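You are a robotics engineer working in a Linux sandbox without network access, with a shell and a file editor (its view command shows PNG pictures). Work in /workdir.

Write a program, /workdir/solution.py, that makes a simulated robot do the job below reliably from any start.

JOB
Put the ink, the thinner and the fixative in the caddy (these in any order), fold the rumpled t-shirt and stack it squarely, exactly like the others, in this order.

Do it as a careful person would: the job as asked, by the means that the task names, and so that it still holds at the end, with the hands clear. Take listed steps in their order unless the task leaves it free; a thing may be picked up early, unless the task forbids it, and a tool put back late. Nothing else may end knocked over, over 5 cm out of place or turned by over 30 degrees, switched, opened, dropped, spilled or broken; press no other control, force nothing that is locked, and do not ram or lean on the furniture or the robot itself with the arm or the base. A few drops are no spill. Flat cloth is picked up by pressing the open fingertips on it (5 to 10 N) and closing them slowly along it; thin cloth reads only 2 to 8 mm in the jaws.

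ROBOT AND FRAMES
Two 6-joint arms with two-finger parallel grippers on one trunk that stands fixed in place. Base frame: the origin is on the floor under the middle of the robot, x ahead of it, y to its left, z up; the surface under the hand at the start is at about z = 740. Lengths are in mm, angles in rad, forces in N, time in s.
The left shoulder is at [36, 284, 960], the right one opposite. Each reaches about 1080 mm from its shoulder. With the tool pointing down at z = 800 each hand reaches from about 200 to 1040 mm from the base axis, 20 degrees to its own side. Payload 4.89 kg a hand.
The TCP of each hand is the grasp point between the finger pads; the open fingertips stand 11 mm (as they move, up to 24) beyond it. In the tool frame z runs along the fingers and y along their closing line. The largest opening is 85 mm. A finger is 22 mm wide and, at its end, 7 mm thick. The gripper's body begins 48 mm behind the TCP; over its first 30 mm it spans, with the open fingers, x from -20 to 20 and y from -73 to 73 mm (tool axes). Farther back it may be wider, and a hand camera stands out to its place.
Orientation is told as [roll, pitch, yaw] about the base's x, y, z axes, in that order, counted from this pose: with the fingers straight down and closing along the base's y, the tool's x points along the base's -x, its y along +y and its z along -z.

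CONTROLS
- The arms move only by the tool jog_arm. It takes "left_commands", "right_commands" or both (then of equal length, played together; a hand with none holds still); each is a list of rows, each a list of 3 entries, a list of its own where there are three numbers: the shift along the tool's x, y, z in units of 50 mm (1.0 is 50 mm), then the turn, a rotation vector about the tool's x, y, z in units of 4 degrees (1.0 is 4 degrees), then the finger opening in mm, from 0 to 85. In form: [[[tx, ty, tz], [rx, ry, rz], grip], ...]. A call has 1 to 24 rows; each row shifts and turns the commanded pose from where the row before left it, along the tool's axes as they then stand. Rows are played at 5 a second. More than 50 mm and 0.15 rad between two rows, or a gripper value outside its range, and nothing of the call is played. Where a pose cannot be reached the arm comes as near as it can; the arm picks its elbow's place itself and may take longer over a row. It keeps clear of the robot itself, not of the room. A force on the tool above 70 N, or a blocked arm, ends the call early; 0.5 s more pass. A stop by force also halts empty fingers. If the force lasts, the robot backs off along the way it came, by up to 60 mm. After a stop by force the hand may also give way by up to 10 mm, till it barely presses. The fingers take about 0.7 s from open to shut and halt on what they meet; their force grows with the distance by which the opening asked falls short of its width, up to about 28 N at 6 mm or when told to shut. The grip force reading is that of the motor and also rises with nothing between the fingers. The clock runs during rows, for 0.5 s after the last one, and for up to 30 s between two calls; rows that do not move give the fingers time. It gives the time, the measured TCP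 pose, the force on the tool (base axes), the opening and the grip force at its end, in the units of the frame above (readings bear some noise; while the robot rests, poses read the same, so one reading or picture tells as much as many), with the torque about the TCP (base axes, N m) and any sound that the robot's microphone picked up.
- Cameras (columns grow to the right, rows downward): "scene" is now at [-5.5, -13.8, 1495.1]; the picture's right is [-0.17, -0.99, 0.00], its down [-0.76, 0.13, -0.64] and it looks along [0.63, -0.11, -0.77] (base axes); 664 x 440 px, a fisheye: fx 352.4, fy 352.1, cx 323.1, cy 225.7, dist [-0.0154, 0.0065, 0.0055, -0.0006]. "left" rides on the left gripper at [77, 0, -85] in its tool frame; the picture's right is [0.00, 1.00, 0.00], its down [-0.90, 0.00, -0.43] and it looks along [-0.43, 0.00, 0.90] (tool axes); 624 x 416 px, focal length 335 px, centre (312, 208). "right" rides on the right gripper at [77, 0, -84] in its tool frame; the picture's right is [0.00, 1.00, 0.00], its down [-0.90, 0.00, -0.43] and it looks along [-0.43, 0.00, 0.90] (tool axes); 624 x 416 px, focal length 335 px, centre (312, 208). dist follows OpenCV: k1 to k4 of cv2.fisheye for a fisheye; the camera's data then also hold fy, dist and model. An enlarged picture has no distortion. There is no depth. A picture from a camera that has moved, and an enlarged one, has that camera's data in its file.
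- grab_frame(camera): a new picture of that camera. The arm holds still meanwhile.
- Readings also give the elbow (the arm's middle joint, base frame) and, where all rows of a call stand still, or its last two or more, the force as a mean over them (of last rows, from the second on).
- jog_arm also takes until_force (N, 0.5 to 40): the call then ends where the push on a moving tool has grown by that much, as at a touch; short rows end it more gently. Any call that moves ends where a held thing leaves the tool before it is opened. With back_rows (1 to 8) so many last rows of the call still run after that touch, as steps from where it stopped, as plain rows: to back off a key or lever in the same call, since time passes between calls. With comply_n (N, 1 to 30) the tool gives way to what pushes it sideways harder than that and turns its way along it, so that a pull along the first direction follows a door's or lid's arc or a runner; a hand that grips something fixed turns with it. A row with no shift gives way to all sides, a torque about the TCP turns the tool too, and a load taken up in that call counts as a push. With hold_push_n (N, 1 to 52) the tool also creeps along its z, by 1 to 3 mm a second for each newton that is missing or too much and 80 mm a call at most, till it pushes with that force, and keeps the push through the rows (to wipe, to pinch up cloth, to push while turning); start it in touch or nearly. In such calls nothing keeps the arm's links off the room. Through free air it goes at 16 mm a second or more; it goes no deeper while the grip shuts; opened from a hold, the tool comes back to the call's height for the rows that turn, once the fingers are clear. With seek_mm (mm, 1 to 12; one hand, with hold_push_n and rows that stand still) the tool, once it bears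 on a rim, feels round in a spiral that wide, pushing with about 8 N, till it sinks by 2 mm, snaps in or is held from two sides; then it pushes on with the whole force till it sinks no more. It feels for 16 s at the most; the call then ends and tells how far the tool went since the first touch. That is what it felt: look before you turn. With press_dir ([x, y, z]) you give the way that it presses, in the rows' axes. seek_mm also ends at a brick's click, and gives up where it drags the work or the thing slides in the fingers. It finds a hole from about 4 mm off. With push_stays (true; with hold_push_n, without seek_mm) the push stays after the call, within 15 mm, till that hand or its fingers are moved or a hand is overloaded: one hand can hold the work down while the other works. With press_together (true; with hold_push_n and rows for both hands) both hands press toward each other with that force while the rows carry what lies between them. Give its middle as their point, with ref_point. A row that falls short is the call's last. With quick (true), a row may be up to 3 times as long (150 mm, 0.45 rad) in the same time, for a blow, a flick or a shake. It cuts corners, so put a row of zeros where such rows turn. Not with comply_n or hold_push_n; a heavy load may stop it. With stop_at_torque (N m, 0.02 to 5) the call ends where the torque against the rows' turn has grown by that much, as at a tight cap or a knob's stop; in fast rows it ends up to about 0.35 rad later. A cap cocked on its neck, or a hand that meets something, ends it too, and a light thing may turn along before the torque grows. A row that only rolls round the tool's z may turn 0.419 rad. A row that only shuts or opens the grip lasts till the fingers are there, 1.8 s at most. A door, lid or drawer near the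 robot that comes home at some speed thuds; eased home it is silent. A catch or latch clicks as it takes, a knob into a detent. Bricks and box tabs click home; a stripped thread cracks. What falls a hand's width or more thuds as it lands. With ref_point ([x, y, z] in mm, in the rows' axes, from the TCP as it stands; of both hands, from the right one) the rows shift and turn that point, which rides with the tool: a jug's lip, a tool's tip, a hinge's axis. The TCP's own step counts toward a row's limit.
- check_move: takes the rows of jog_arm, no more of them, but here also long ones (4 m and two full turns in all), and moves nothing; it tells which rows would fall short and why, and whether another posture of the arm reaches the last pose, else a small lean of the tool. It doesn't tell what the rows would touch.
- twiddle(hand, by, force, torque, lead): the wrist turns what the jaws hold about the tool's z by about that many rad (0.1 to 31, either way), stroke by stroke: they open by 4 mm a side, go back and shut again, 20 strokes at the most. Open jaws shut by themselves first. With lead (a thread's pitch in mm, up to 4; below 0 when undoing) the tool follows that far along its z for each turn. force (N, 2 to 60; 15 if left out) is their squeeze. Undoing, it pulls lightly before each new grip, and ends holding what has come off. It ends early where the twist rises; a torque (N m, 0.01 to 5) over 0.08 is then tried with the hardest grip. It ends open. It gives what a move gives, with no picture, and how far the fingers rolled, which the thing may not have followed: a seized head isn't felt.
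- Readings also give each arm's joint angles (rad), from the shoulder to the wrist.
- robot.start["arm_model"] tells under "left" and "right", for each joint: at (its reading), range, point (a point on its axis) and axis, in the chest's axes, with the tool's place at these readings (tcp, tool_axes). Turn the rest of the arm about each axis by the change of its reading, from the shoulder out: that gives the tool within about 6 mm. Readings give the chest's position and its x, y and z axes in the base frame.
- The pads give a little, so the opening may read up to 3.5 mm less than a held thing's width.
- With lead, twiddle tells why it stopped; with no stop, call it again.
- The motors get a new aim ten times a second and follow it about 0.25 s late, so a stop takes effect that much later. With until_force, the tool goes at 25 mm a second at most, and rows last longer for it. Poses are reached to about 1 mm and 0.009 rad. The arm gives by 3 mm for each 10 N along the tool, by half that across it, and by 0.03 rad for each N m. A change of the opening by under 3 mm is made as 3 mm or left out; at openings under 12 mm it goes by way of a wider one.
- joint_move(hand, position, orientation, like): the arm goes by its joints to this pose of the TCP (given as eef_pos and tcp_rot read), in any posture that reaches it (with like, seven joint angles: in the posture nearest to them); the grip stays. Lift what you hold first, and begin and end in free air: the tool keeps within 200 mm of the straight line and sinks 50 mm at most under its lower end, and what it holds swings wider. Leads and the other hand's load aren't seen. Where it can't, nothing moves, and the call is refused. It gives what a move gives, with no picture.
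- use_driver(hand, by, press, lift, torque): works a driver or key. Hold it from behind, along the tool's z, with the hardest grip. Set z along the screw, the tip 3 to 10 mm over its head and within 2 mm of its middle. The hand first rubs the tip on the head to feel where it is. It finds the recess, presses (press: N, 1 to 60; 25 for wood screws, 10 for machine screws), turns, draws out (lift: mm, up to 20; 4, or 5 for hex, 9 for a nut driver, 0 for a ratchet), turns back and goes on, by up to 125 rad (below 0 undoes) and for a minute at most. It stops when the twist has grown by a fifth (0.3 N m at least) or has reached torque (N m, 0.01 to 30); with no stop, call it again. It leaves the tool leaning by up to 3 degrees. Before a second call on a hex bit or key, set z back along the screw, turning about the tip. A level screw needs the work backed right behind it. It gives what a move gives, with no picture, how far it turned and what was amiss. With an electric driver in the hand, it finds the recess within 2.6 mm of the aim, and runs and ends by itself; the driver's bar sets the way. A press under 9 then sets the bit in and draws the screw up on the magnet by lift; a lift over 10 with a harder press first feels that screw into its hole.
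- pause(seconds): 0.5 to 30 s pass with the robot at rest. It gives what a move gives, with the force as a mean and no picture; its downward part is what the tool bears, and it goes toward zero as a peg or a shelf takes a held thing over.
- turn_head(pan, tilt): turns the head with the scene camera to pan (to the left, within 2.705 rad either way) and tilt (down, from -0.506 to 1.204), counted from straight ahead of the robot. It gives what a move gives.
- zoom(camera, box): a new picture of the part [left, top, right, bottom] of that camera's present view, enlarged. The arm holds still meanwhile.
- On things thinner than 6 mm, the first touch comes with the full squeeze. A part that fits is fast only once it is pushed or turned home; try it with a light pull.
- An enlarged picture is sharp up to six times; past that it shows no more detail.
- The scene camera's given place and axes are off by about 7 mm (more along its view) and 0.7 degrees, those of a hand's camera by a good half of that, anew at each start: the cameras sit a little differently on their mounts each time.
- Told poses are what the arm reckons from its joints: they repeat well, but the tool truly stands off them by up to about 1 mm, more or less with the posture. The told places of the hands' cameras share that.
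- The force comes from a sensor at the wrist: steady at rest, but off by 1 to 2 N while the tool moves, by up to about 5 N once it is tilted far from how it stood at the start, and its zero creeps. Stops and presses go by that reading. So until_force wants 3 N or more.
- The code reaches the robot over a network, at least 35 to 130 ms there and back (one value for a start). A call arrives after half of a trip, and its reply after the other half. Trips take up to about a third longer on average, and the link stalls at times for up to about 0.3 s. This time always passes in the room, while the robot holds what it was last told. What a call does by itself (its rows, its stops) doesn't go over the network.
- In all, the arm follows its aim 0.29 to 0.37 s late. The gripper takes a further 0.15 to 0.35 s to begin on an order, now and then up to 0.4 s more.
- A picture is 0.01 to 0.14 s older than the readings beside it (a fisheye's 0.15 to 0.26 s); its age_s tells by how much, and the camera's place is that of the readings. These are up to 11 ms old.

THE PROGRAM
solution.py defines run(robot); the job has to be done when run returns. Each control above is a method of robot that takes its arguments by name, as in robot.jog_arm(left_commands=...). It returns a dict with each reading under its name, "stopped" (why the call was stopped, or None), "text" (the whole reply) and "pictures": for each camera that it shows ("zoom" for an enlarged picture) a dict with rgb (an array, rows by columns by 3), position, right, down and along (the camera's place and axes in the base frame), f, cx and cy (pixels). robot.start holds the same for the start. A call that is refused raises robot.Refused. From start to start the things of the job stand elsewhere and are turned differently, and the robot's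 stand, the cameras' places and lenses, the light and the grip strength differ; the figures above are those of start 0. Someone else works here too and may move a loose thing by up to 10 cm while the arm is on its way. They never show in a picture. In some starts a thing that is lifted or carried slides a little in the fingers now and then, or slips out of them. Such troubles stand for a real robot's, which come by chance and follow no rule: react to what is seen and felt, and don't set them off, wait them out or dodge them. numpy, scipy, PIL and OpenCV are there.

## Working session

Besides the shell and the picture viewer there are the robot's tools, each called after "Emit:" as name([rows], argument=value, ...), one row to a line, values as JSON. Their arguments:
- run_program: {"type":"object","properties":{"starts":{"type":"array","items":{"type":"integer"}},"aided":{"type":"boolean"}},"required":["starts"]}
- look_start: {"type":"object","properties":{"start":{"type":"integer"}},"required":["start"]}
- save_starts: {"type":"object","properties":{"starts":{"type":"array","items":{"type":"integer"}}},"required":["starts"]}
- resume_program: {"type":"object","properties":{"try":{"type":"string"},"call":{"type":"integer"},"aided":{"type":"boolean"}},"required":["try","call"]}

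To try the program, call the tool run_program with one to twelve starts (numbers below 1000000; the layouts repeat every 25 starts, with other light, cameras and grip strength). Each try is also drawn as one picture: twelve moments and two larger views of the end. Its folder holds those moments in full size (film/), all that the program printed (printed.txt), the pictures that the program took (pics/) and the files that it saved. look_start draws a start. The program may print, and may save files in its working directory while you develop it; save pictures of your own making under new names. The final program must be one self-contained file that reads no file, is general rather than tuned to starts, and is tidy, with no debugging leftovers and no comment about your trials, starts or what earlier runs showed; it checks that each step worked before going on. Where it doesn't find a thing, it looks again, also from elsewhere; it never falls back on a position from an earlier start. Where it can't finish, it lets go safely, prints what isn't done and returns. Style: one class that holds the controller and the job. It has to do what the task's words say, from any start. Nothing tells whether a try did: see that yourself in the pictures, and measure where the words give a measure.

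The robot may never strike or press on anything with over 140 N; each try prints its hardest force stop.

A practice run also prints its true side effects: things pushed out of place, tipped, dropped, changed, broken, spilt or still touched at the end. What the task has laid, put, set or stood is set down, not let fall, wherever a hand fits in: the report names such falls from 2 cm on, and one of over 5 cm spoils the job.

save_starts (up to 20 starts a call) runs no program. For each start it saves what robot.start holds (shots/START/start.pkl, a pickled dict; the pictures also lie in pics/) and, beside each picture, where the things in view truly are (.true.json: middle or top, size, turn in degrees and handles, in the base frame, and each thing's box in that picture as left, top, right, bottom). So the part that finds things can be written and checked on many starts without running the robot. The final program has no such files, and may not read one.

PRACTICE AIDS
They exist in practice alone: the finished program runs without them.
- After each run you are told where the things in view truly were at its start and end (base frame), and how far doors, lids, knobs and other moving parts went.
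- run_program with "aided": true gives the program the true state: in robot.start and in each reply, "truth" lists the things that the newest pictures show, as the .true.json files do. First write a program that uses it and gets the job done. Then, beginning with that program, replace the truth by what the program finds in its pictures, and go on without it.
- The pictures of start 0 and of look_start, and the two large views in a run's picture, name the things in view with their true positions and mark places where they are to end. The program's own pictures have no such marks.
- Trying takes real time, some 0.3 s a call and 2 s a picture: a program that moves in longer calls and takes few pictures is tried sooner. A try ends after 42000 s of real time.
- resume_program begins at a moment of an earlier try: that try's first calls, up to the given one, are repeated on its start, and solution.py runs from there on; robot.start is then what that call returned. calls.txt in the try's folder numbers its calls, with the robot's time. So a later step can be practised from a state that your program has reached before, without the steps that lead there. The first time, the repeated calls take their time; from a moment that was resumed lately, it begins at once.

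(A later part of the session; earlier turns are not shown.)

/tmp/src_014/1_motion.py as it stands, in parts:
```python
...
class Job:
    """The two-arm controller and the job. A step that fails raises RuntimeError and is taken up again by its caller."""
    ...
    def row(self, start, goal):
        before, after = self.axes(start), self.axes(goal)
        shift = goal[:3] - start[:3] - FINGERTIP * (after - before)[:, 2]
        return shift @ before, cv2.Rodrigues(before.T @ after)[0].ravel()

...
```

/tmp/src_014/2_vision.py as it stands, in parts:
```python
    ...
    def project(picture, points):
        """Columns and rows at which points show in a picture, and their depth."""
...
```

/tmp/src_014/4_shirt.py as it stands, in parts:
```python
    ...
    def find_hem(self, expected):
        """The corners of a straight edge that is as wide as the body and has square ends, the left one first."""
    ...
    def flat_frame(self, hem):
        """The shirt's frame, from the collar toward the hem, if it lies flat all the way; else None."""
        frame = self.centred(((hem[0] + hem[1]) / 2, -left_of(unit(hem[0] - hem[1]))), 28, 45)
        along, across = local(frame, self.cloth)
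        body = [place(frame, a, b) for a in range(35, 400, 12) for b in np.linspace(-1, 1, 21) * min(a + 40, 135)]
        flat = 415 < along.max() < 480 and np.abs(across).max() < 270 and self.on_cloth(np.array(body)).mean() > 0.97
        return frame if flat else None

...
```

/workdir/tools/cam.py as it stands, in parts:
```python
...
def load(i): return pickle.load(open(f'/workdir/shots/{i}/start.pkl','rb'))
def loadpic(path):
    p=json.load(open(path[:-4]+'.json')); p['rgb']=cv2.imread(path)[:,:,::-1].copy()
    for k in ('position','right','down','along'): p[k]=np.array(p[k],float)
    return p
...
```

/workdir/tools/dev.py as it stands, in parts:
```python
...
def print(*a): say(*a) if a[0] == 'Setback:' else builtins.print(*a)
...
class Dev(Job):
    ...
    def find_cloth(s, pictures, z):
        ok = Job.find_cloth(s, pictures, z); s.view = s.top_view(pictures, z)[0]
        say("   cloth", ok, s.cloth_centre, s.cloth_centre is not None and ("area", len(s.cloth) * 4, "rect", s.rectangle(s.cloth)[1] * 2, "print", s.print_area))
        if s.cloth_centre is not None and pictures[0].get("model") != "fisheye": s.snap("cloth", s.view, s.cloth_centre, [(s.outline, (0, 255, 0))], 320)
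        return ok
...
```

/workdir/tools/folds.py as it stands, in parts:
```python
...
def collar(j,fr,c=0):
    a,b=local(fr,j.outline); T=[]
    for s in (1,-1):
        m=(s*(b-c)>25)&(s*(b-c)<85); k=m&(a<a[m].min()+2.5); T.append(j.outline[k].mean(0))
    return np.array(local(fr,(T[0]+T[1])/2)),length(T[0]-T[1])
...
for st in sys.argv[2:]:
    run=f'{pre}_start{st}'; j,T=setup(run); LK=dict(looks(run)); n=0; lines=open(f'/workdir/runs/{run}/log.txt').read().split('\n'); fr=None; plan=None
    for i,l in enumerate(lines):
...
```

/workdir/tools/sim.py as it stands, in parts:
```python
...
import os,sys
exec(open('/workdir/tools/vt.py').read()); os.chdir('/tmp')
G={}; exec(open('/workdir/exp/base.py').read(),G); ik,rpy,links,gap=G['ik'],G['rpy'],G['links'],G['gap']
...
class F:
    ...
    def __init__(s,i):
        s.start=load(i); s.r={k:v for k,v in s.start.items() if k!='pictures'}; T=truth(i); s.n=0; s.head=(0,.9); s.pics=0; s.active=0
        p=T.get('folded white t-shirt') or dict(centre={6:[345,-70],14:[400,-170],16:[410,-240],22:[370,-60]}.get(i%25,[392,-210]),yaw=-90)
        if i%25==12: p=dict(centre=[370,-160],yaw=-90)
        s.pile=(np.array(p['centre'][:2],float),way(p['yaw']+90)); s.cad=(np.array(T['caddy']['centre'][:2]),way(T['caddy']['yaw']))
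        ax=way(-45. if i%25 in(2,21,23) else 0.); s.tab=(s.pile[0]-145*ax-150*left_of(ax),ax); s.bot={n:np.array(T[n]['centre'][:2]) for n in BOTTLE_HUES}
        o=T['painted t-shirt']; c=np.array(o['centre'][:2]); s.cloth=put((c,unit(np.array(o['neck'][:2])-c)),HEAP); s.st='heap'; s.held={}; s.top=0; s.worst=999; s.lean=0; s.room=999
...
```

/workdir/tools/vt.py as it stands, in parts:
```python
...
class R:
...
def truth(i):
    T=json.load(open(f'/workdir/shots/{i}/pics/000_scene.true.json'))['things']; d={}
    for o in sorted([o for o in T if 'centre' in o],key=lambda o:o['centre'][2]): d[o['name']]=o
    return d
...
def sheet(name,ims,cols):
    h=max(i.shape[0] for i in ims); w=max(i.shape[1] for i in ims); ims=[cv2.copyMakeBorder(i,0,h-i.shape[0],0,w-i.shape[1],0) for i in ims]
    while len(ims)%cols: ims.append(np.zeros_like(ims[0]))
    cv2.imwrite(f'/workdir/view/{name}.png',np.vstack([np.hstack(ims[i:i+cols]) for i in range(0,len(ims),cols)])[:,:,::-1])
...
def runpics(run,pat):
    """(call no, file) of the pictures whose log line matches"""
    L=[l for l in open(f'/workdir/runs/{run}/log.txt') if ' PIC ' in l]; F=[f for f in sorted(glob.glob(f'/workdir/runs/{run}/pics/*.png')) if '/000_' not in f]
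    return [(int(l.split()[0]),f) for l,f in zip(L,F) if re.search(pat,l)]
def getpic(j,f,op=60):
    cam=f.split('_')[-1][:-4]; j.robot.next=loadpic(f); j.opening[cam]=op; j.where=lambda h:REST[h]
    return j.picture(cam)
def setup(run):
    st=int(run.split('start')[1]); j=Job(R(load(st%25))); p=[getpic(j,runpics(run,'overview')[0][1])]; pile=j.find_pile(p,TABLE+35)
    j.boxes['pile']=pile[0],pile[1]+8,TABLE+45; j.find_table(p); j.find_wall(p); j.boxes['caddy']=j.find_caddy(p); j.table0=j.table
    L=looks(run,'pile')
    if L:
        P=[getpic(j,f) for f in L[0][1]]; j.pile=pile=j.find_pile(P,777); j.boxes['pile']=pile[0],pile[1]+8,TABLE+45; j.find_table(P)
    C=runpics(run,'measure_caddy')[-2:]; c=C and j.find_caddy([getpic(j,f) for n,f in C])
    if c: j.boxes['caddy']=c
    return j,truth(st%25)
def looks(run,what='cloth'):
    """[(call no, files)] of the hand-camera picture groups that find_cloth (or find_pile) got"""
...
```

View /workdir/view/a.png

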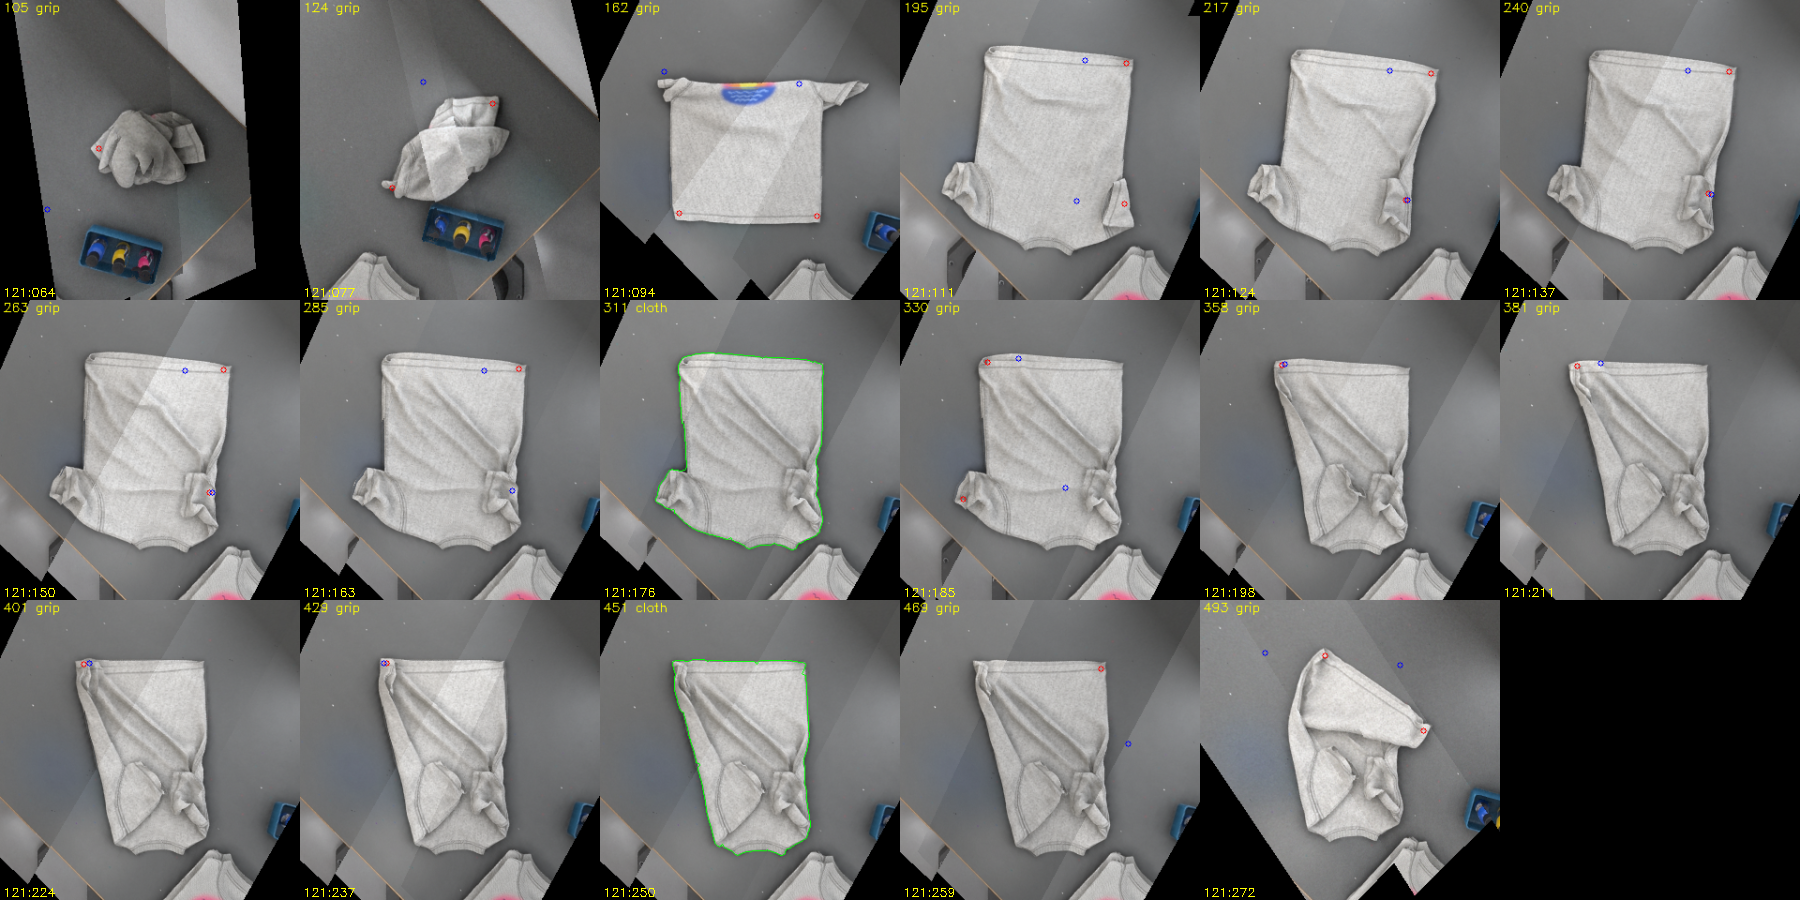

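View /workdir/view/b.png

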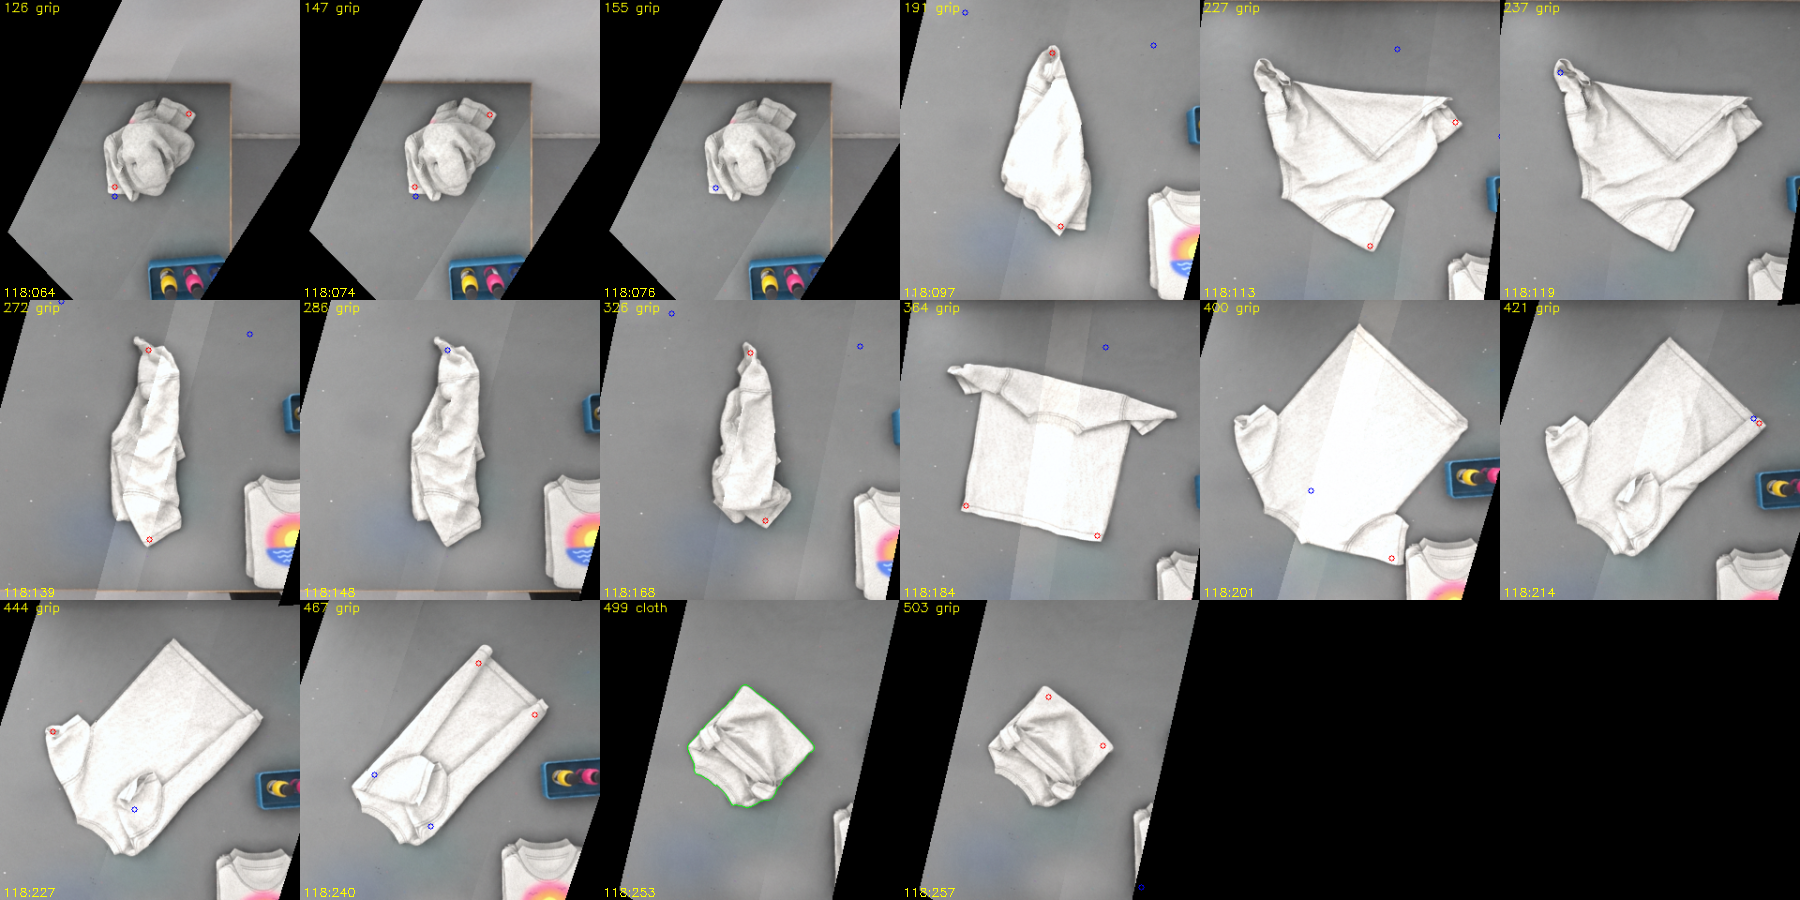

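```bash
cd /workdir && sed -n '60,80p' runs/014_start118/calls.txt | cut -c1-420; awk '/fold_sides/{f=1} f' runs/014_start121/log.txt | grep -v "survey\|   pile\|work_place\|sleeves_place\|centred\|let_go" | cut -c1-230 | head -40
```

```text
60 120.0 s grab_frame
61 125.0 s jog_arm
62 125.1 s grab_frame
63 126.7 s jog_arm
64 126.8 s grab_frame
65 132.3 s jog_arm
66 133.8 s jog_arm
67 134.9 s jog_arm
68 138.8 s jog_arm
69 139.9 s turn_head
70 140.0 s grab_frame
71 145.3 s jog_arm
72 145.4 s grab_frame
73 147.8 s jog_arm
74 147.9 s grab_frame
75 153.5 s jog_arm
76 155.3 s jog_arm
77 156.6 s jog_arm
78 160.5 s jog_arm
79 162.0 s jog_arm
80 163.5 s jog_arm
112 t=201.6 r=2667 fold_sides/fold_side/grasp/travel n14  | l [705 -63 870   0   0  -4] F[-0.6  0.2 -0.1] w36.5 g0 | r [ 431 -450 1080    0    0   60] F[ 0.1 -0.1 -0.1] w31.6 g0   
113 t=203.1 r=2681 fold_sides/fold_side/grasp/pinch n4  | l [704 -63 742   0   0  -4] F[-1.1  0.4  6.1] w36.7 g1   
114 t=204.6 r=2727 fold_sides/fold_side/grasp/pinch n1  | l [705 -62 743   0   0  -4] F[0.2 2.3 7.5] w4.1 g23   
115 t=205.5 r=2756 fold_sides/fold_side/grasp/pinch n1  | l [704 -62 752   0   0  -4] F[-0.2  0.2 -0.3] w4.1 g23   
116 t=207.8 r=2824 fold_sides/fold_side/carry n8  | l [711  39 763  -2 -35  -4] F[-1.6  0.   1.3] w4.1 g23   
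   cloth True [827.1 108.9] ('area', 125872, 'rect', array([430.1, 361.4]), 'print', np.float64(0.0))
   collar_lane -2.0
   plan {'left': array([719., -12.]), 'right': array([989., -66.])} -> {'left': array([718.8, -15.6, 763. ,   2. ,  34.9]), 'right': array([994.1,  23. , 763. ,  -2. , -34.9])}
   room 49 {'left': array([719., -12., 740.,   0.,   0.,  -3.,   0.])}
125 t=224.0 r=2947 fold_sides/fold_side/grasp/travel n14  | l [720 -12 869   0   0  -3] F[-0.1  0.  -0.1] w35.9 g0 | r [ 430 -450 1081    0    0   60] F[-0.1 -0.1  0.5] w31.6 g0   
126 t=225.5 r=2974 fold_sides/fold_side/grasp/pinch n4  | l [719 -12 742   0   0  -3] F[-1.8 -0.6  5.7] w36.5 g0   
127 t=227.4 r=3081 fold_sides/fold_side/grasp/pinch n1  | l [720 -12 743   0   0  -3] F[-0.3  1.5  6.7] w3.5 g22   
128 t=228.3 r=3124 fold_sides/fold_side/grasp/pinch n1  | l [719 -12 752   0   0  -3] F[-0.1  0.2 -0.7] w3.5 g23   
129 t=230.6 r=3208 fold_sides/fold_side/carry n8  | l [719 -16 763   2  35  -3] F[ 1.4  0.4 -1.9] w3.5 g23   
   cloth True [825.5 102.1] ('area', 126440, 'rect', array([423.6, 366.7]), 'print', np.float64(0.0))
   collar_lane -16.0
   plan {'left': array([730. , -22.3]), 'right': array([991. , -67.7])} -> {'left': array([729.9, -29.2, 763. ,   0.7,  35. ]), 'right': array([992.9,  20.9, 763. ,  -0.7, -35. ])}
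   room 49 {'left': array([730., -22., 740.,   0.,   0.,  -1.,   0.])}
138 t=246.8 r=3303 fold_sides/fold_side/grasp/travel n15  | l [730 -23 870   0   0  -1] F[0.  0.  0.2] w36.5 g0 | r [ 430 -450 1080    0    0   60] F[0.8 0.  0. ] w31.6 g0   
139 t=248.4 r=3319 fold_sides/fold_side/grasp/pinch n4  | l [731 -22 742   0   0  -1] F[-2.   0.7  6.4] w36.7 g1   
140 t=249.9 r=3362 fold_sides/fold_side/grasp/pinch n1  | l [731 -22 743   0   0  -1] F[0.1 2.2 6.9] w4.3 g23   
141 t=250.8 r=3390 fold_sides/fold_side/grasp/pinch n1  | l [731 -22 752   0   0  -1] F[-0.2  0.4 -0.7] w4.3 g23   
142 t=253.1 r=3457 fold_sides/fold_side/carry n8  | l [730 -29 763   1  35  -1] F[ 1.5  0.5 -1.8] w4.3 g23   
   cloth True [822.5  90.9] ('area', 124720, 'rect', array([418.1, 368.2]), 'print', np.float64(0.0))
   collar_lane -20.0
   plan {'left': array([731.7, -37.7]), 'right': array([993. , -67.7])} -> {'left': array([731.8, -42.6, 763. ,  -0.8,  35. ]), 'right': array([991.1,  15.1, 763. ,   0.8, -35. ])}
   room 49 {'right': array([732., -38., 740.,  -0.,   0.,   1.,   0.])}
151 t=270.0 r=3554 fold_sides/fold_side/grasp/travel n16  | l [ 430  561 1079    0    0  -60] F[-0.2  0.1  0.2] w60.5 g0 | r [732 -37 870   0   0   1] F[0.5 0.1 0.2] w35.6 g0   
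152 t=271.5 r=3567 fold_sides/fold_side/grasp/pinch n4  | r [733 -37 743   0   0   1] F[-1.3 -0.1  6.1] w35.9 g1   
153 t=273.0 r=3612 fold_sides/fold_side/grasp/pinch n1  | r [733 -36 744   1   1   1] F[0.  1.7 7.7] w4.3 g23   
154 t=273.9 r=3641 fold_sides/fold_side/grasp/pinch n1  | r [732 -37 752   0   0   1] F[ 0.5  0.  -0.1] w4.3 g23   
155 t=276.2 r=3708 fold_sides/fold_side/carry n8  | r [732 -43 764  -1  35   1] F[ 0.6 -0.3  0. ] w4.3 g23   
   cloth True [820.6  81.8] ('area', 123100, 'rect', array([417.1, 366.4]), 'print', np.float64(0.0))
   collar_lane -16.0
   plan {'left': array([732.7, -52.3]), 'right': array([993. , -67.7])} -> {'left': array([732.7, -52.2, 763. ,   1.8, -35. ]), 'right': array([989.1,   6.4, 763. ,   1.8, -35. ])}
   room 49 {'right': array([733., -52., 740.,   0.,  -0.,   3.,   0.])}
164 t=293.2 r=3800 fold_sides/fold_side/grasp/travel n16  | l [ 433  561 1079    0    0  -60] F[ 0.   0.2 -0.7] w60.5 g0 | r [729 -50 868   0   0   3] F[ 0.2 -0.4  0.1] w36.5 g0   
165 t=294.7 r=3816 fold_sides/fold_side/grasp/pinch n4  | r [733 -53 743   0   0   3] F[-1.8  0.   7.3] w36.7 g0   
166 t=296.2 r=3867 fold_sides/fold_side/grasp/pinch n1  | r [733 -52 744   0   0   3] F[-0.5  2.3  9.8] w4.3 g23   
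167 t=297.1 r=3899 fold_sides/fold_side/grasp/pinch n1  | r [733 -53 751   0   0   3] F[-0.2  0.6 -0.6] w4.3 g23   
```

```bash
cd /workdir && python3 tools/heights.py 014 h 100 101 105 106 107 110 111 113 122; python3 - <<'E'
import cv2,glob,numpy as np
ims=[]
for st in (100,101,105,106,107,110,111,113,122):
    f=sorted(glob.glob(f'/workdir/runs/014_start{st}/film/*.png'))[-1]; im=cv2.imread(f); ims.append(im); 
print(im.shape, cv2.imread('/workdir/runs/014_start122/film.png').shape)
E
```

```text
100 [ 36  48  41  47 101 106 109 112 113 112 111 107 104 103 103 103 102  97  39  38]
101 [ 36  45  45  84  87  98 104 112 112 107 103 101 101  96  94  95  92  96  90  36]
105 [ 36  36  73  74  98 101 113 115 110 105 103 103 107 105 105 104  98  95 112  47]
106 [ 36  36  53 100 104 109 112 116 117 113 110 105  99  98  97  97  92  87 107  38]
107 [ 62  83  82  85  98 105 111 113 113 111 106 105  98  98  99 102  96  52  36  36]
110 [ 36  38  43  63  91  73 109 112 110 105 104 103 104  97  97 100 100  92 124  40]
111 [ 37  41  82  83  84  91 111 115 115 112 105 106 108 104 102 100 100  97  94  93]
113 [ 36  47  83  89 102 107 110 108 105 102 101  99  98 100 103 105 100  93  97  38]
122 [ 36  36  38  76 100  43 108 105 101 100 101  98  96  99 104 105  87  83 106  41]
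(400, 640, 3) (1000, 1280, 3)
```

View /workdir/view/h.png

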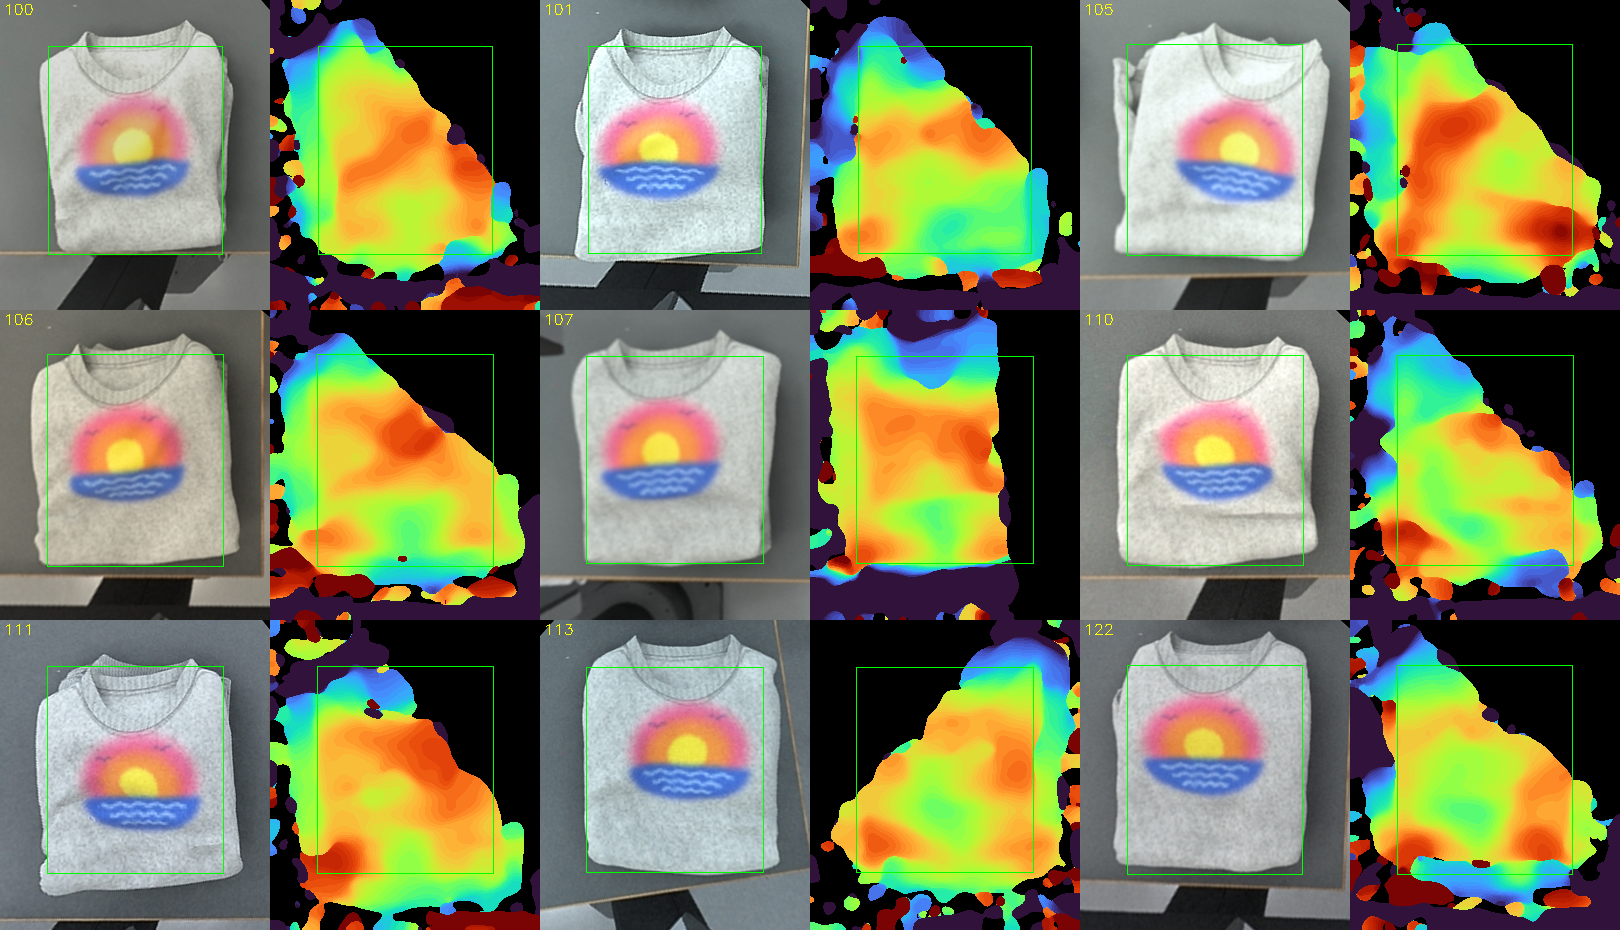

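View /workdir/runs/014_start122/film.png

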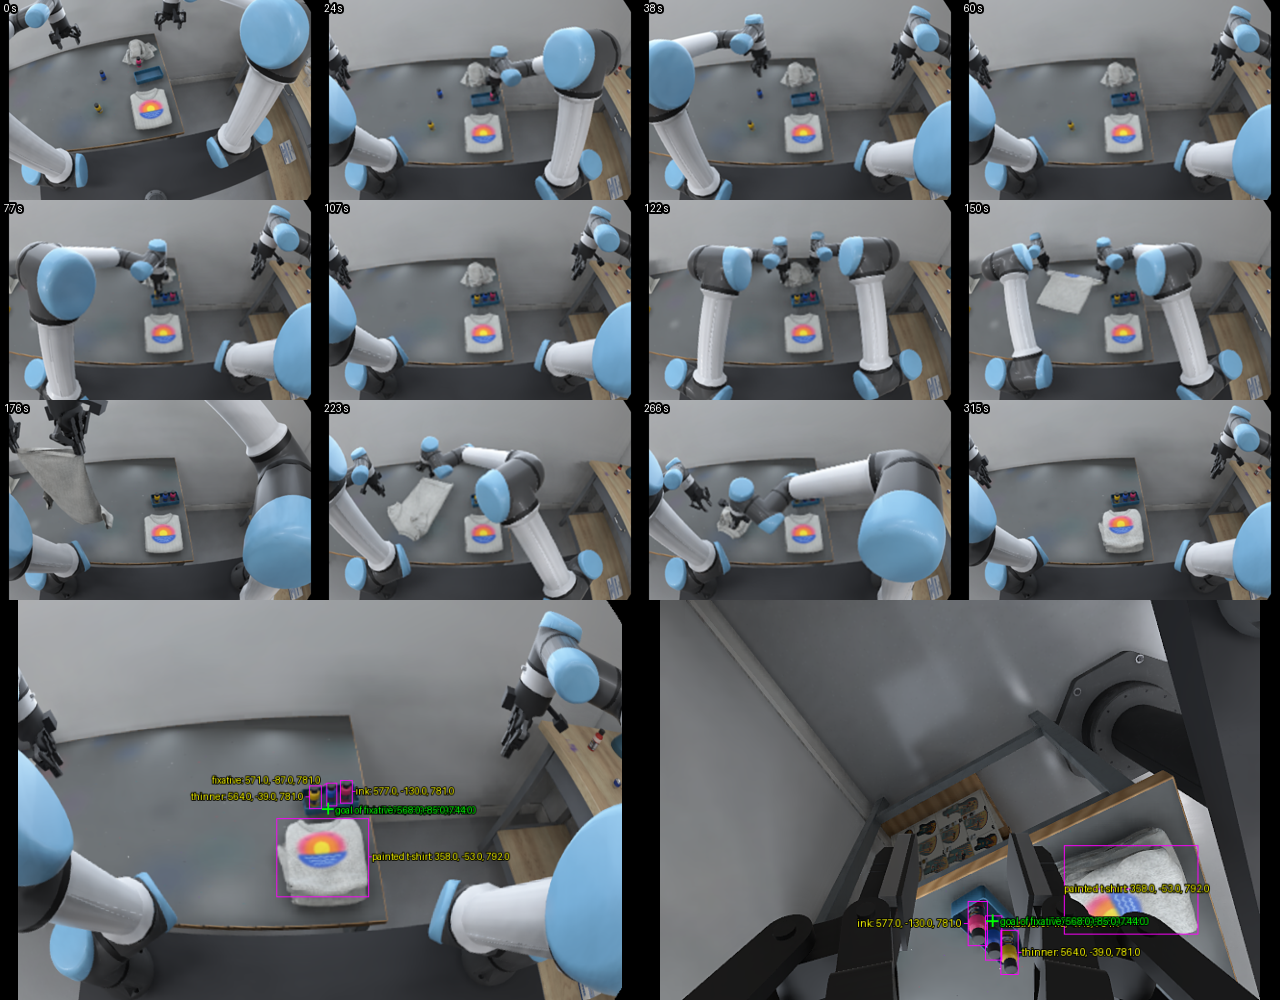

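```bash
cd /workdir && cat > tools/side.py <<'E'
"""side.py PRE OUT starts : enlarged last head view + second hand view of the stack"""
import sys; exec(open('/workdir/tools/vt.py').read())
pre,out=sys.argv[1:3]; ims=[]
for st in sys.argv[3:]:
    run=f'{pre}_start{st}'; T=truth(int(st)%25); c=T['folded white t-shirt']['centre']; j=Job(R(load(int(st)%25)))
    L=looks(run,'pile')[-1][1]
    for f in (runpics(run,'overview')[-1][1],L[0]):
        p=loadpic(f); col,row,d=j.project(p,[[c[0],c[1],780]]); h=p['f']*175/d[0]
        M=np.array([[h/150,0,col[0]-h],[0,h/150,row[0]-h]],float); im=cv2.warpAffine(p['rgb'],M,(300,300),flags=cv2.INTER_CUBIC|cv2.WARP_INVERSE_MAP); cv2.putText(im,st,(3,14),0,.5,(255,255,0)); ims.append(im)
sheet(out,ims,6)
E
python3 tools/side.py 014 e 100 101 105 106 107 110 111 113 122
```

```text
Traceback (most recent call last):
  File "/workdir/tools/side.py", line 5, in <module>
    run=f'{pre}_start{st}'; T=truth(int(st)%25); c=T['folded white t-shirt']['centre']; j=Job(R(load(int(st)%25)))
                                                   ~^^^^^^^^^^^^^^^^^^^^^^^^
KeyError: 'folded white t-shirt'
```

```bash
cd /workdir && sed -i "s/T=truth(int(st)%25); c=T\['folded white t-shirt'\]\['centre'\]; j=Job(R(load(int(st)%25)))/j,_=setup(run); c=j.pile[0][0]/" tools/side.py && python3 tools/side.py 014 e 100 101 105 106 107 110 111 113 122; python3 - <<'E'
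import json
T=json.load(open('/workdir/shots/0/pics/000_scene.true.json'))
for o in T['things']:
    if 'shirt' in o['name']: print(o)
print([k for k in T if k!='things'])
E
```

```text
{'name': 'painted t-shirt', 'centre': [839.0, -41.0, 772.0], 'corners': [[768.0, 46.0, 743.0], [836.0, -168.0, 748.0], [913.0, -120.0, 742.0], [814.0, 79.0, 744.0]], 'top_z': 851.0, 'own_corners': [[765.0, -13.0, 741.0], [835.0, -34.0, 741.0], [845.0, -151.0, 741.0], [820.0, 52.0, 741.0]], 'lies_open': 0.21, 'neck': [907.0, -95.0, 745.0], 'box': [252, 137, 329, 190]}
{'name': 'folded white t-shirt', 'centre': [384.0, -141.0, 771.0], 'size': [189.0, 229.0, 21.0], 'yaw': -88.0, 'tilt': 0, 'foot_top_z': [761.0, 782.0], 'box': [307, 244, 399, 331]}
{'name': 'folded white t-shirt', 'centre': [394.0, -137.0, 750.0], 'size': [189.0, 229.0, 21.0], 'yaw': -91.0, 'tilt': 0, 'foot_top_z': [738.0, 762.0], 'box': [306, 261, 391, 332]}
['time_s']
```

View /workdir/view/e.png

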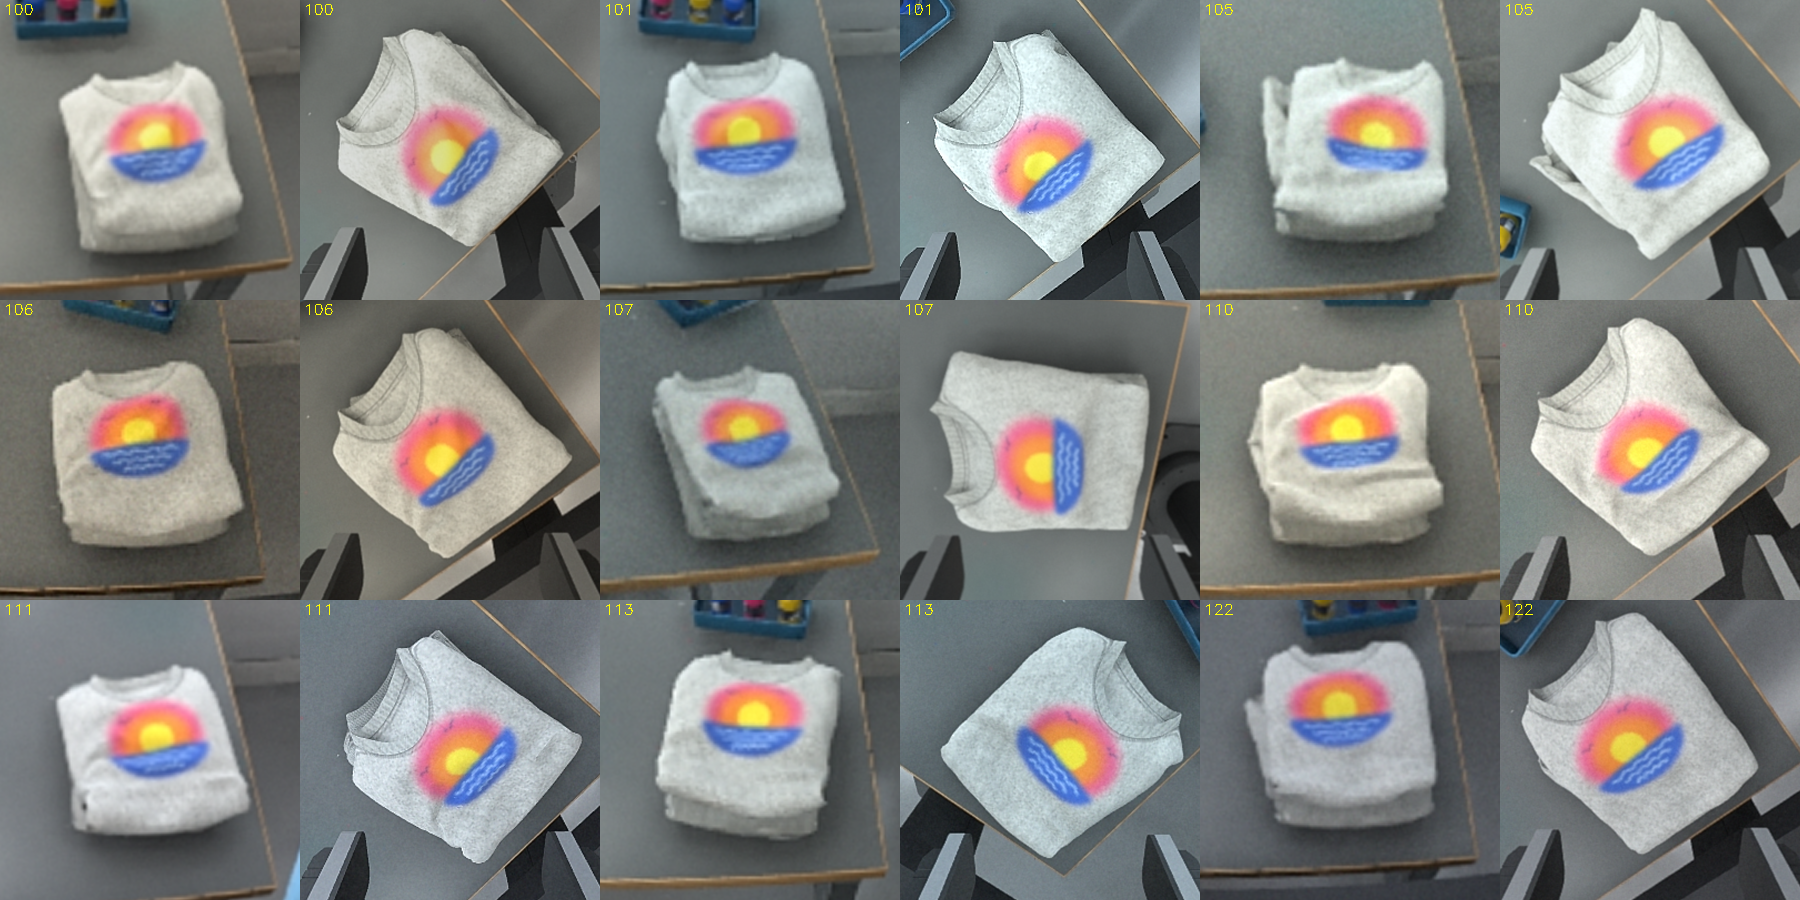

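```bash
cd /workdir && for s in 100 101 105 106 107 110 111 113 122 118; do echo "== $s"; awk '/flat_frame \(\(/{f=1} /fold_hem\/let_go/{f=0} f' runs/014_start$s/log.txt | grep "flat_frame\|/carry\|pinch n4\|collar_lane" | sed 's/F\[[^]]*\]//g; s/ r=[0-9]*//; s/fold_sides\///; s/grasp\///; s/  */ /g' | cut -c1-170; done
```

```text
== 100
 flat_frame (([324.6, 70.6]), ([0.8, 0.5]))
 collar_lane 12.0
101 t=200.1 fold_side/pinch n4 | l [ 617 428 741 0 0 -148] w36.4 g0 | r [311 327 742 0 0 32] w36.4 g1 gap12 
104 t=206.3 fold_side/carry n11 | l [ 662 355 763 -18 30 -125] w3.2 g25 | r [425 142 764 -18 30 55] w3.2 g26 
 collar_lane 0.0
 collar_lane 0.0
114 t=224.8 fold_side/pinch n4 | l [752 204 741 0 0 32] w36.4 g0 | r [535 -38 741 0 0 -8] w36.4 g0 
117 t=234.9 fold_side/carry n13 | l [720 256 760 9 -15 2] w3.6 g24 | r [413 153 760 9 -15 43] w4.0 g6 
 collar_lane 2.0
127 t=254.7 fold_hem/pinch n4 | l [646 357 755 11 -19 -60] w36.0 g0 | r [708 247 753 -11 19 120] w36.0 g0 
131 t=264.2 fold_hem/carry n16 | l [348 185 773 20 -7 -60] w3.6 g24 | r [411 77 773 4 28 120] w4.9 g25 
== 101
 flat_frame (([332.9, 271.9]), ([ 1. , -0.2]))
 collar_lane -8.0
99 t=187.1 fold_side/pinch n4 | l [406 43 741 0 0 -13] w36.4 g1 | r [725 33 741 0 0 -13] w36.4 g0 
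102 t=192.1 fold_side/carry n10 | l [448 227 763 -8 -34 -32] w2.4 g39 | r [743 114 763 9 -25 -32] w2.4 g39 
 collar_lane 0.0
 collar_lane 0.0
112 t=210.2 fold_side/pinch n4 | l [505 451 741 0 0 -15] w36.8 g2 | r [789 294 747 22 16 25] w36.4 g0 
115 t=217.5 fold_side/carry n14 | l [443 216 764 9 34 12] w3.6 g39 | r [763 200 763 9 34 -29] w2.9 g32 
 collar_lane 10.0
125 t=235.2 fold_hem/pinch n4 | l [ 752 205 753 -6 -21 -106] w36.8 g0 | r [724 102 755 6 21 74] w35.5 g0 
129 t=248.5 fold_hem/carry n18 | l [ 414 300 775 15 -28 -106] w2.9 g39 | r [385 197 776 40 12 74] w2.4 g39 gap43 
== 105
 flat_frame (([570.7, 39.3]), ([ 1. , -0.1]))
 collar_lane 6.0
102 t=212.3 fold_side/pinch n4 | l [ 654 -202 741 0 0 -8] w36.3 g0 | r [ 979 -150 743 11 1 -8] w36.3 g0 gap21 
105 t=218.3 fold_side/carry n14 | l [689 50 759 -3 -17 -40] w3.5 g31 | r [991 -75 760 26 -11 -39] w3.1 g31 gap58 
 collar_lane -16.0
 collar_lane 0.0
115 t=237.6 fold_side/pinch n4 | l [718 180 742 0 0 -6] w35.9 g1 
118 t=242.4 fold_side/carry n8 | l [705 69 763 4 35 -6] w3.1 g31 
 collar_lane 20.0
128 t=260.6 fold_hem/pinch n4 | l [1005 72 755 15 -26 -65] w36.3 g0 | r [978 -84 756 9 23 80] w35.9 g0 
132 t=270.1 fold_hem/carry n18 | l [ 649 131 769 -3 -22 -134] w2.3 g30 | r [623 -22 768 4 21 80] w2.7 g32 
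== 106
 flat_frame (([389.6, 243.6]), ([1., 0.]))
 collar_lane 14.0
99 t=206.1 fold_side/pinch n4 | l [489 34 741 0 0 -1] w36.0 g1 | r [808 105 742 0 0 -2] w36.0 g1 gap59 
102 t=212.2 fold_side/carry n14 | l [497 264 763 -1 -35 -27] w2.8 g29 | r [810 192 764 33 -15 -27] w2.8 g29 
 collar_lane 0.0
 collar_lane 0.0
112 t=230.8 fold_side/pinch n4 | l [822 376 742 0 0 -3] w36.0 g1 
115 t=240.8 fold_side/carry n8 | l [815 282 764 2 35 -3] w3.5 g24 
 collar_lane 0.0
125 t=257.2 fold_side/pinch n4 | l [546 461 741 0 0 -2] w36.8 g0 
128 t=262.6 fold_side/carry n11 | l [539 251 763 1 35 -2] w2.8 g28 
 collar_lane 8.0
138 t=281.0 fold_hem/pinch n4 | l [807 310 754 -1 -22 -93] w36.0 g0 | r [799 181 754 1 22 86] w35.5 g0 
142 t=295.3 fold_hem/carry n16 | l [486 328 776 32 -24 -93] w4.0 g29 | r [477 198 776 36 20 86] w3.2 g28 
== 107
 flat_frame (([469. , 91.5]), ([ 1. , -0.2]))
 collar_lane 16.0
113 t=199.9 fold_side/pinch n4 | l [ 517 -141 741 0 0 -14] w36.4 g1 | r [ 853 -143 741 0 0 -15] w36.0 g0 gap55 
116 t=205.8 fold_side/carry n14 | l [581 97 756 0 0 -41] w2.4 g22 | r [876 -50 757 0 0 -41] w2.4 g22 
 collar_lane -2.0
 collar_lane 0.0
126 t=225.8 fold_side/pinch n4 | l [654 288 741 0 0 -16] w36.4 g1 | r [933 121 747 27 12 14] w36.4 g0 
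129 t=232.5 fold_side/carry n14 | l [587 52 756 0 0 12] w2.8 g22 | r [909 36 756 11 4 -18] w2.8 g22 
 collar_lane -2.0
139 t=249.5 fold_hem/pinch n4 | l [ 892 51 755 -5 -21 -105] w36.0 g0 | r [860 -66 756 6 21 75] w36.4 g0 
143 t=260.3 fold_hem/carry n16 | l [ 558 138 769 -5 -21 -105] w3.2 g22 | r [527 22 770 5 21 75] w3.2 g22 
== 110
 flat_frame (([357.2, 356. ]), ([ 0.8, -0.6]))
 collar_lane -2.0
114 t=222.3 fold_side/pinch n4 | l [316 104 741 0 0 -36] w36.7 g0 | r [624 -4 741 0 0 -35] w36.0 g0 
117 t=228.4 fold_side/carry n14 | l [459 303 755 0 0 -64] w2.5 g24 | r [671 63 757 0 0 -64] w3.6 g24 
 collar_lane 0.0
 collar_lane 0.0
127 t=248.2 fold_side/pinch n4 | l [588 462 742 0 0 -34] w36.7 g1 | r [781 213 745 9 6 5] w36.7 g0 
130 t=257.0 fold_side/carry n12 | l [458 275 755 0 0 -3] w2.9 g25 | r [747 166 757 0 0 -43] w2.2 g25 
 collar_lane 8.0
140 t=273.6 fold_hem/pinch n4 | l [ 742 198 753 -12 -18 -122] w36.0 g0 | r [660 70 754 12 19 57] w36.0 g0 
144 t=283.3 fold_hem/carry n16 | l [ 470 374 770 -12 -18 -123] w3.2 g25 | r [387 245 771 12 19 57] w4.3 g16 
== 111
 flat_frame (([308.9, 359.1]), ([1., 0.]))
 collar_lane 12.0
99 t=193.7 fold_side/pinch n4 | l [429 179 743 0 0 0] w36.7 g2 | r [741 234 743 6 4 0] w36.4 g0 
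102 t=199.7 fold_side/carry n10 | l [429 352 763 0 -35 -18] w3.1 g26 | r [742 312 763 40 -2 -18] w2.4 g24 
 collar_lane -4.0
 collar_lane 0.0
112 t=219.2 fold_side/pinch n4 | l [740 511 741 0 0 -1] w36.4 g0 
115 t=224.2 fold_side/carry n8 | l [737 402 763 1 35 -1] w3.1 g26 
 collar_lane 2.0
125 t=239.8 fold_side/pinch n4 | l [459 581 742 0 0 0] w36.7 g2 
128 t=245.2 fold_side/carry n11 | l [461 368 763 0 35 1] w2.7 g26 
 collar_lane 4.0
138 t=263.3 fold_hem/pinch n4 | l [725 442 754 0 -22 -90] w36.0 g0 | r [725 305 754 1 22 90] w36.7 g0 
142 t=272.8 fold_hem/carry n16 | l [388 445 774 17 -22 -90] w4.4 g17 | r [387 307 772 18 22 90] w2.4 g26 gap56 
== 113
 flat_frame (([338.2, 342.9]), ([ 1. , -0.1]))
 collar_lane 16.0
99 t=210.8 fold_side/pinch n4 | l [421 126 742 0 0 -10] w36.4 g0 | r [736 140 740 0 0 -11] w36.0 g1 
102 t=220.6 fold_side/carry n11 | l [461 340 762 -6 -35 -34] w3.6 g8 | r [753 230 763 26 -12 -34] w2.8 g17 
 collar_lane -2.0
 collar_lane 0.0
112 t=239.8 fold_side/pinch n4 | l [507 527 741 0 0 -10] w36.4 g0 
115 t=245.0 fold_side/carry n10 | l [474 347 763 6 34 -10] w2.4 g22 
 collar_lane -2.0
125 t=262.4 fold_hem/pinch n4 | l [765 374 754 -3 -22 -99] w36.4 g0 | r [739 215 755 4 22 -99] w36.0 g0 
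129 t=272.3 fold_hem/carry n16 | l [431 425 771 14 -25 -99] w4.8 g22 | r [406 269 771 21 19 -99] w4.4 g22 
== 122
 flat_frame (([333. , 358.7]), ([ 0.9, -0.4]))
 collar_lane 2.0
99 t=198.9 fold_side/pinch n4 | l [352 107 741 0 0 -23] w36.0 g1 | r [690 67 741 0 0 -22] w36.0 g0 
102 t=205.0 fold_side/carry n14 | l [444 332 756 0 0 -51] w2.4 g31 | r [719 136 756 0 0 -52] w1.6 g30 
 collar_lane 0.0
 collar_lane 0.0
112 t=224.5 fold_side/pinch n4 | l [541 516 741 0 0 -24] w37.1 g2 | r [789 315 748 25 19 26] w36.5 g0 
115 t=231.3 fold_side/carry n14 | l [439 292 756 0 0 3] w2.9 g31 | r [752 230 757 7 5 -46] w2.4 g31 
 collar_lane 14.0
125 t=249.8 fold_hem/pinch n4 | l [ 745 237 754 -9 -20 -116] w36.0 g0 | r [ 694 129 755 9 20 -115] w36.5 g0 gap41 
129 t=263.1 fold_hem/carry n17 | l [ 423 390 767 -9 -20 -116] w1.9 g31 | r [ 373 284 768 10 20 -113] w1.9 g31 gap40 
== 118
 flat_frame (([472.7, 381.9]), ([ 0.8, -0.7]))
 collar_lane -2.0
203 t=405.3 fold_side/pinch n4 | l [409 149 742 0 0 -41] w36.1 g0 
206 t=412.2 fold_side/carry n14 | l [554 320 764 -22 -26 -40] w1.9 g44 
 collar_lane 0.0
216 t=426.2 fold_side/pinch n4 | l [722 28 742 0 0 -41] w36.5 g0 
219 t=435.2 fold_side/carry n8 | l [732 41 763 -23 -27 -41] w5.3 g6 
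 collar_lane 0.0
 collar_lane 0.0
229 t=450.7 fold_side/pinch n4 | l [702 468 742 0 0 -43] w36.5 g2 
232 t=457.7 fold_side/carry n14 | l [536 297 763 24 25 -44] w2.3 g44 
 collar_lane 0.0
243 t=476.0 fold_hem/pinch n4 | l [ 829 170 754 -15 -16 -133] w36.5 g0 | r [ 717 50 755 15 16 -133] w36.5 g0 
247 t=489.1 fold_hem/carry n16 | l [ 590 392 769 -15 -16 -133] w1.9 g44 | r [ 479 271 769 15 16 -119] w2.7 g29 
```

```bash
cd /workdir
cat > tools/collar.py <<'E'
"""collects (mask points, frame, true neck) of all fold-stage looks into /tmp/collar.pkl"""
import sys,pickle; exec(open('/workdir/tools/vt.py').read())
import ast
from multiprocessing import Pool
def one(run):
    j,T=setup(run); n=0; fl=[]; necks={}; last=None
    for l in open(f'/workdir/runs/{run}/log.txt'):
        if l[0].isdigit():
            n=int(l.split()[0])
            if 'own_corners' in l: last=ast.literal_eval(l[l.index('{'):])
            necks[n]=last
        if l.startswith('   flat_frame (('): fl.append(n)
    out=[]
    for n0 in fl[:1]:
        for i,(n,F) in enumerate([x for x in looks(run) if x[0]>=n0][:7]):
            P=[getpic(j,f) for f in F]; j.find_cloth(P,746 if i==0 else 750)
            if i==0:
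                h=j.find_hem(None); fr=h and j.flat_frame(h)
                if not fr: break
            out.append((run,i,n,j.cloth,fr,necks[n]))
    return out
runs=[r.split('/')[-1] for r in sorted(glob.glob('/workdir/runs/01[14]_start*'))]
with Pool(2) as p: R_=sum(p.map(one,runs),[])
pickle.dump(R_,open('/tmp/collar.pkl','wb')); print(len(R_))
E
time python3 tools/collar.py
```

```text
93
real	0m44.135s
user	1m15.127s
sys	0m4.534s
```

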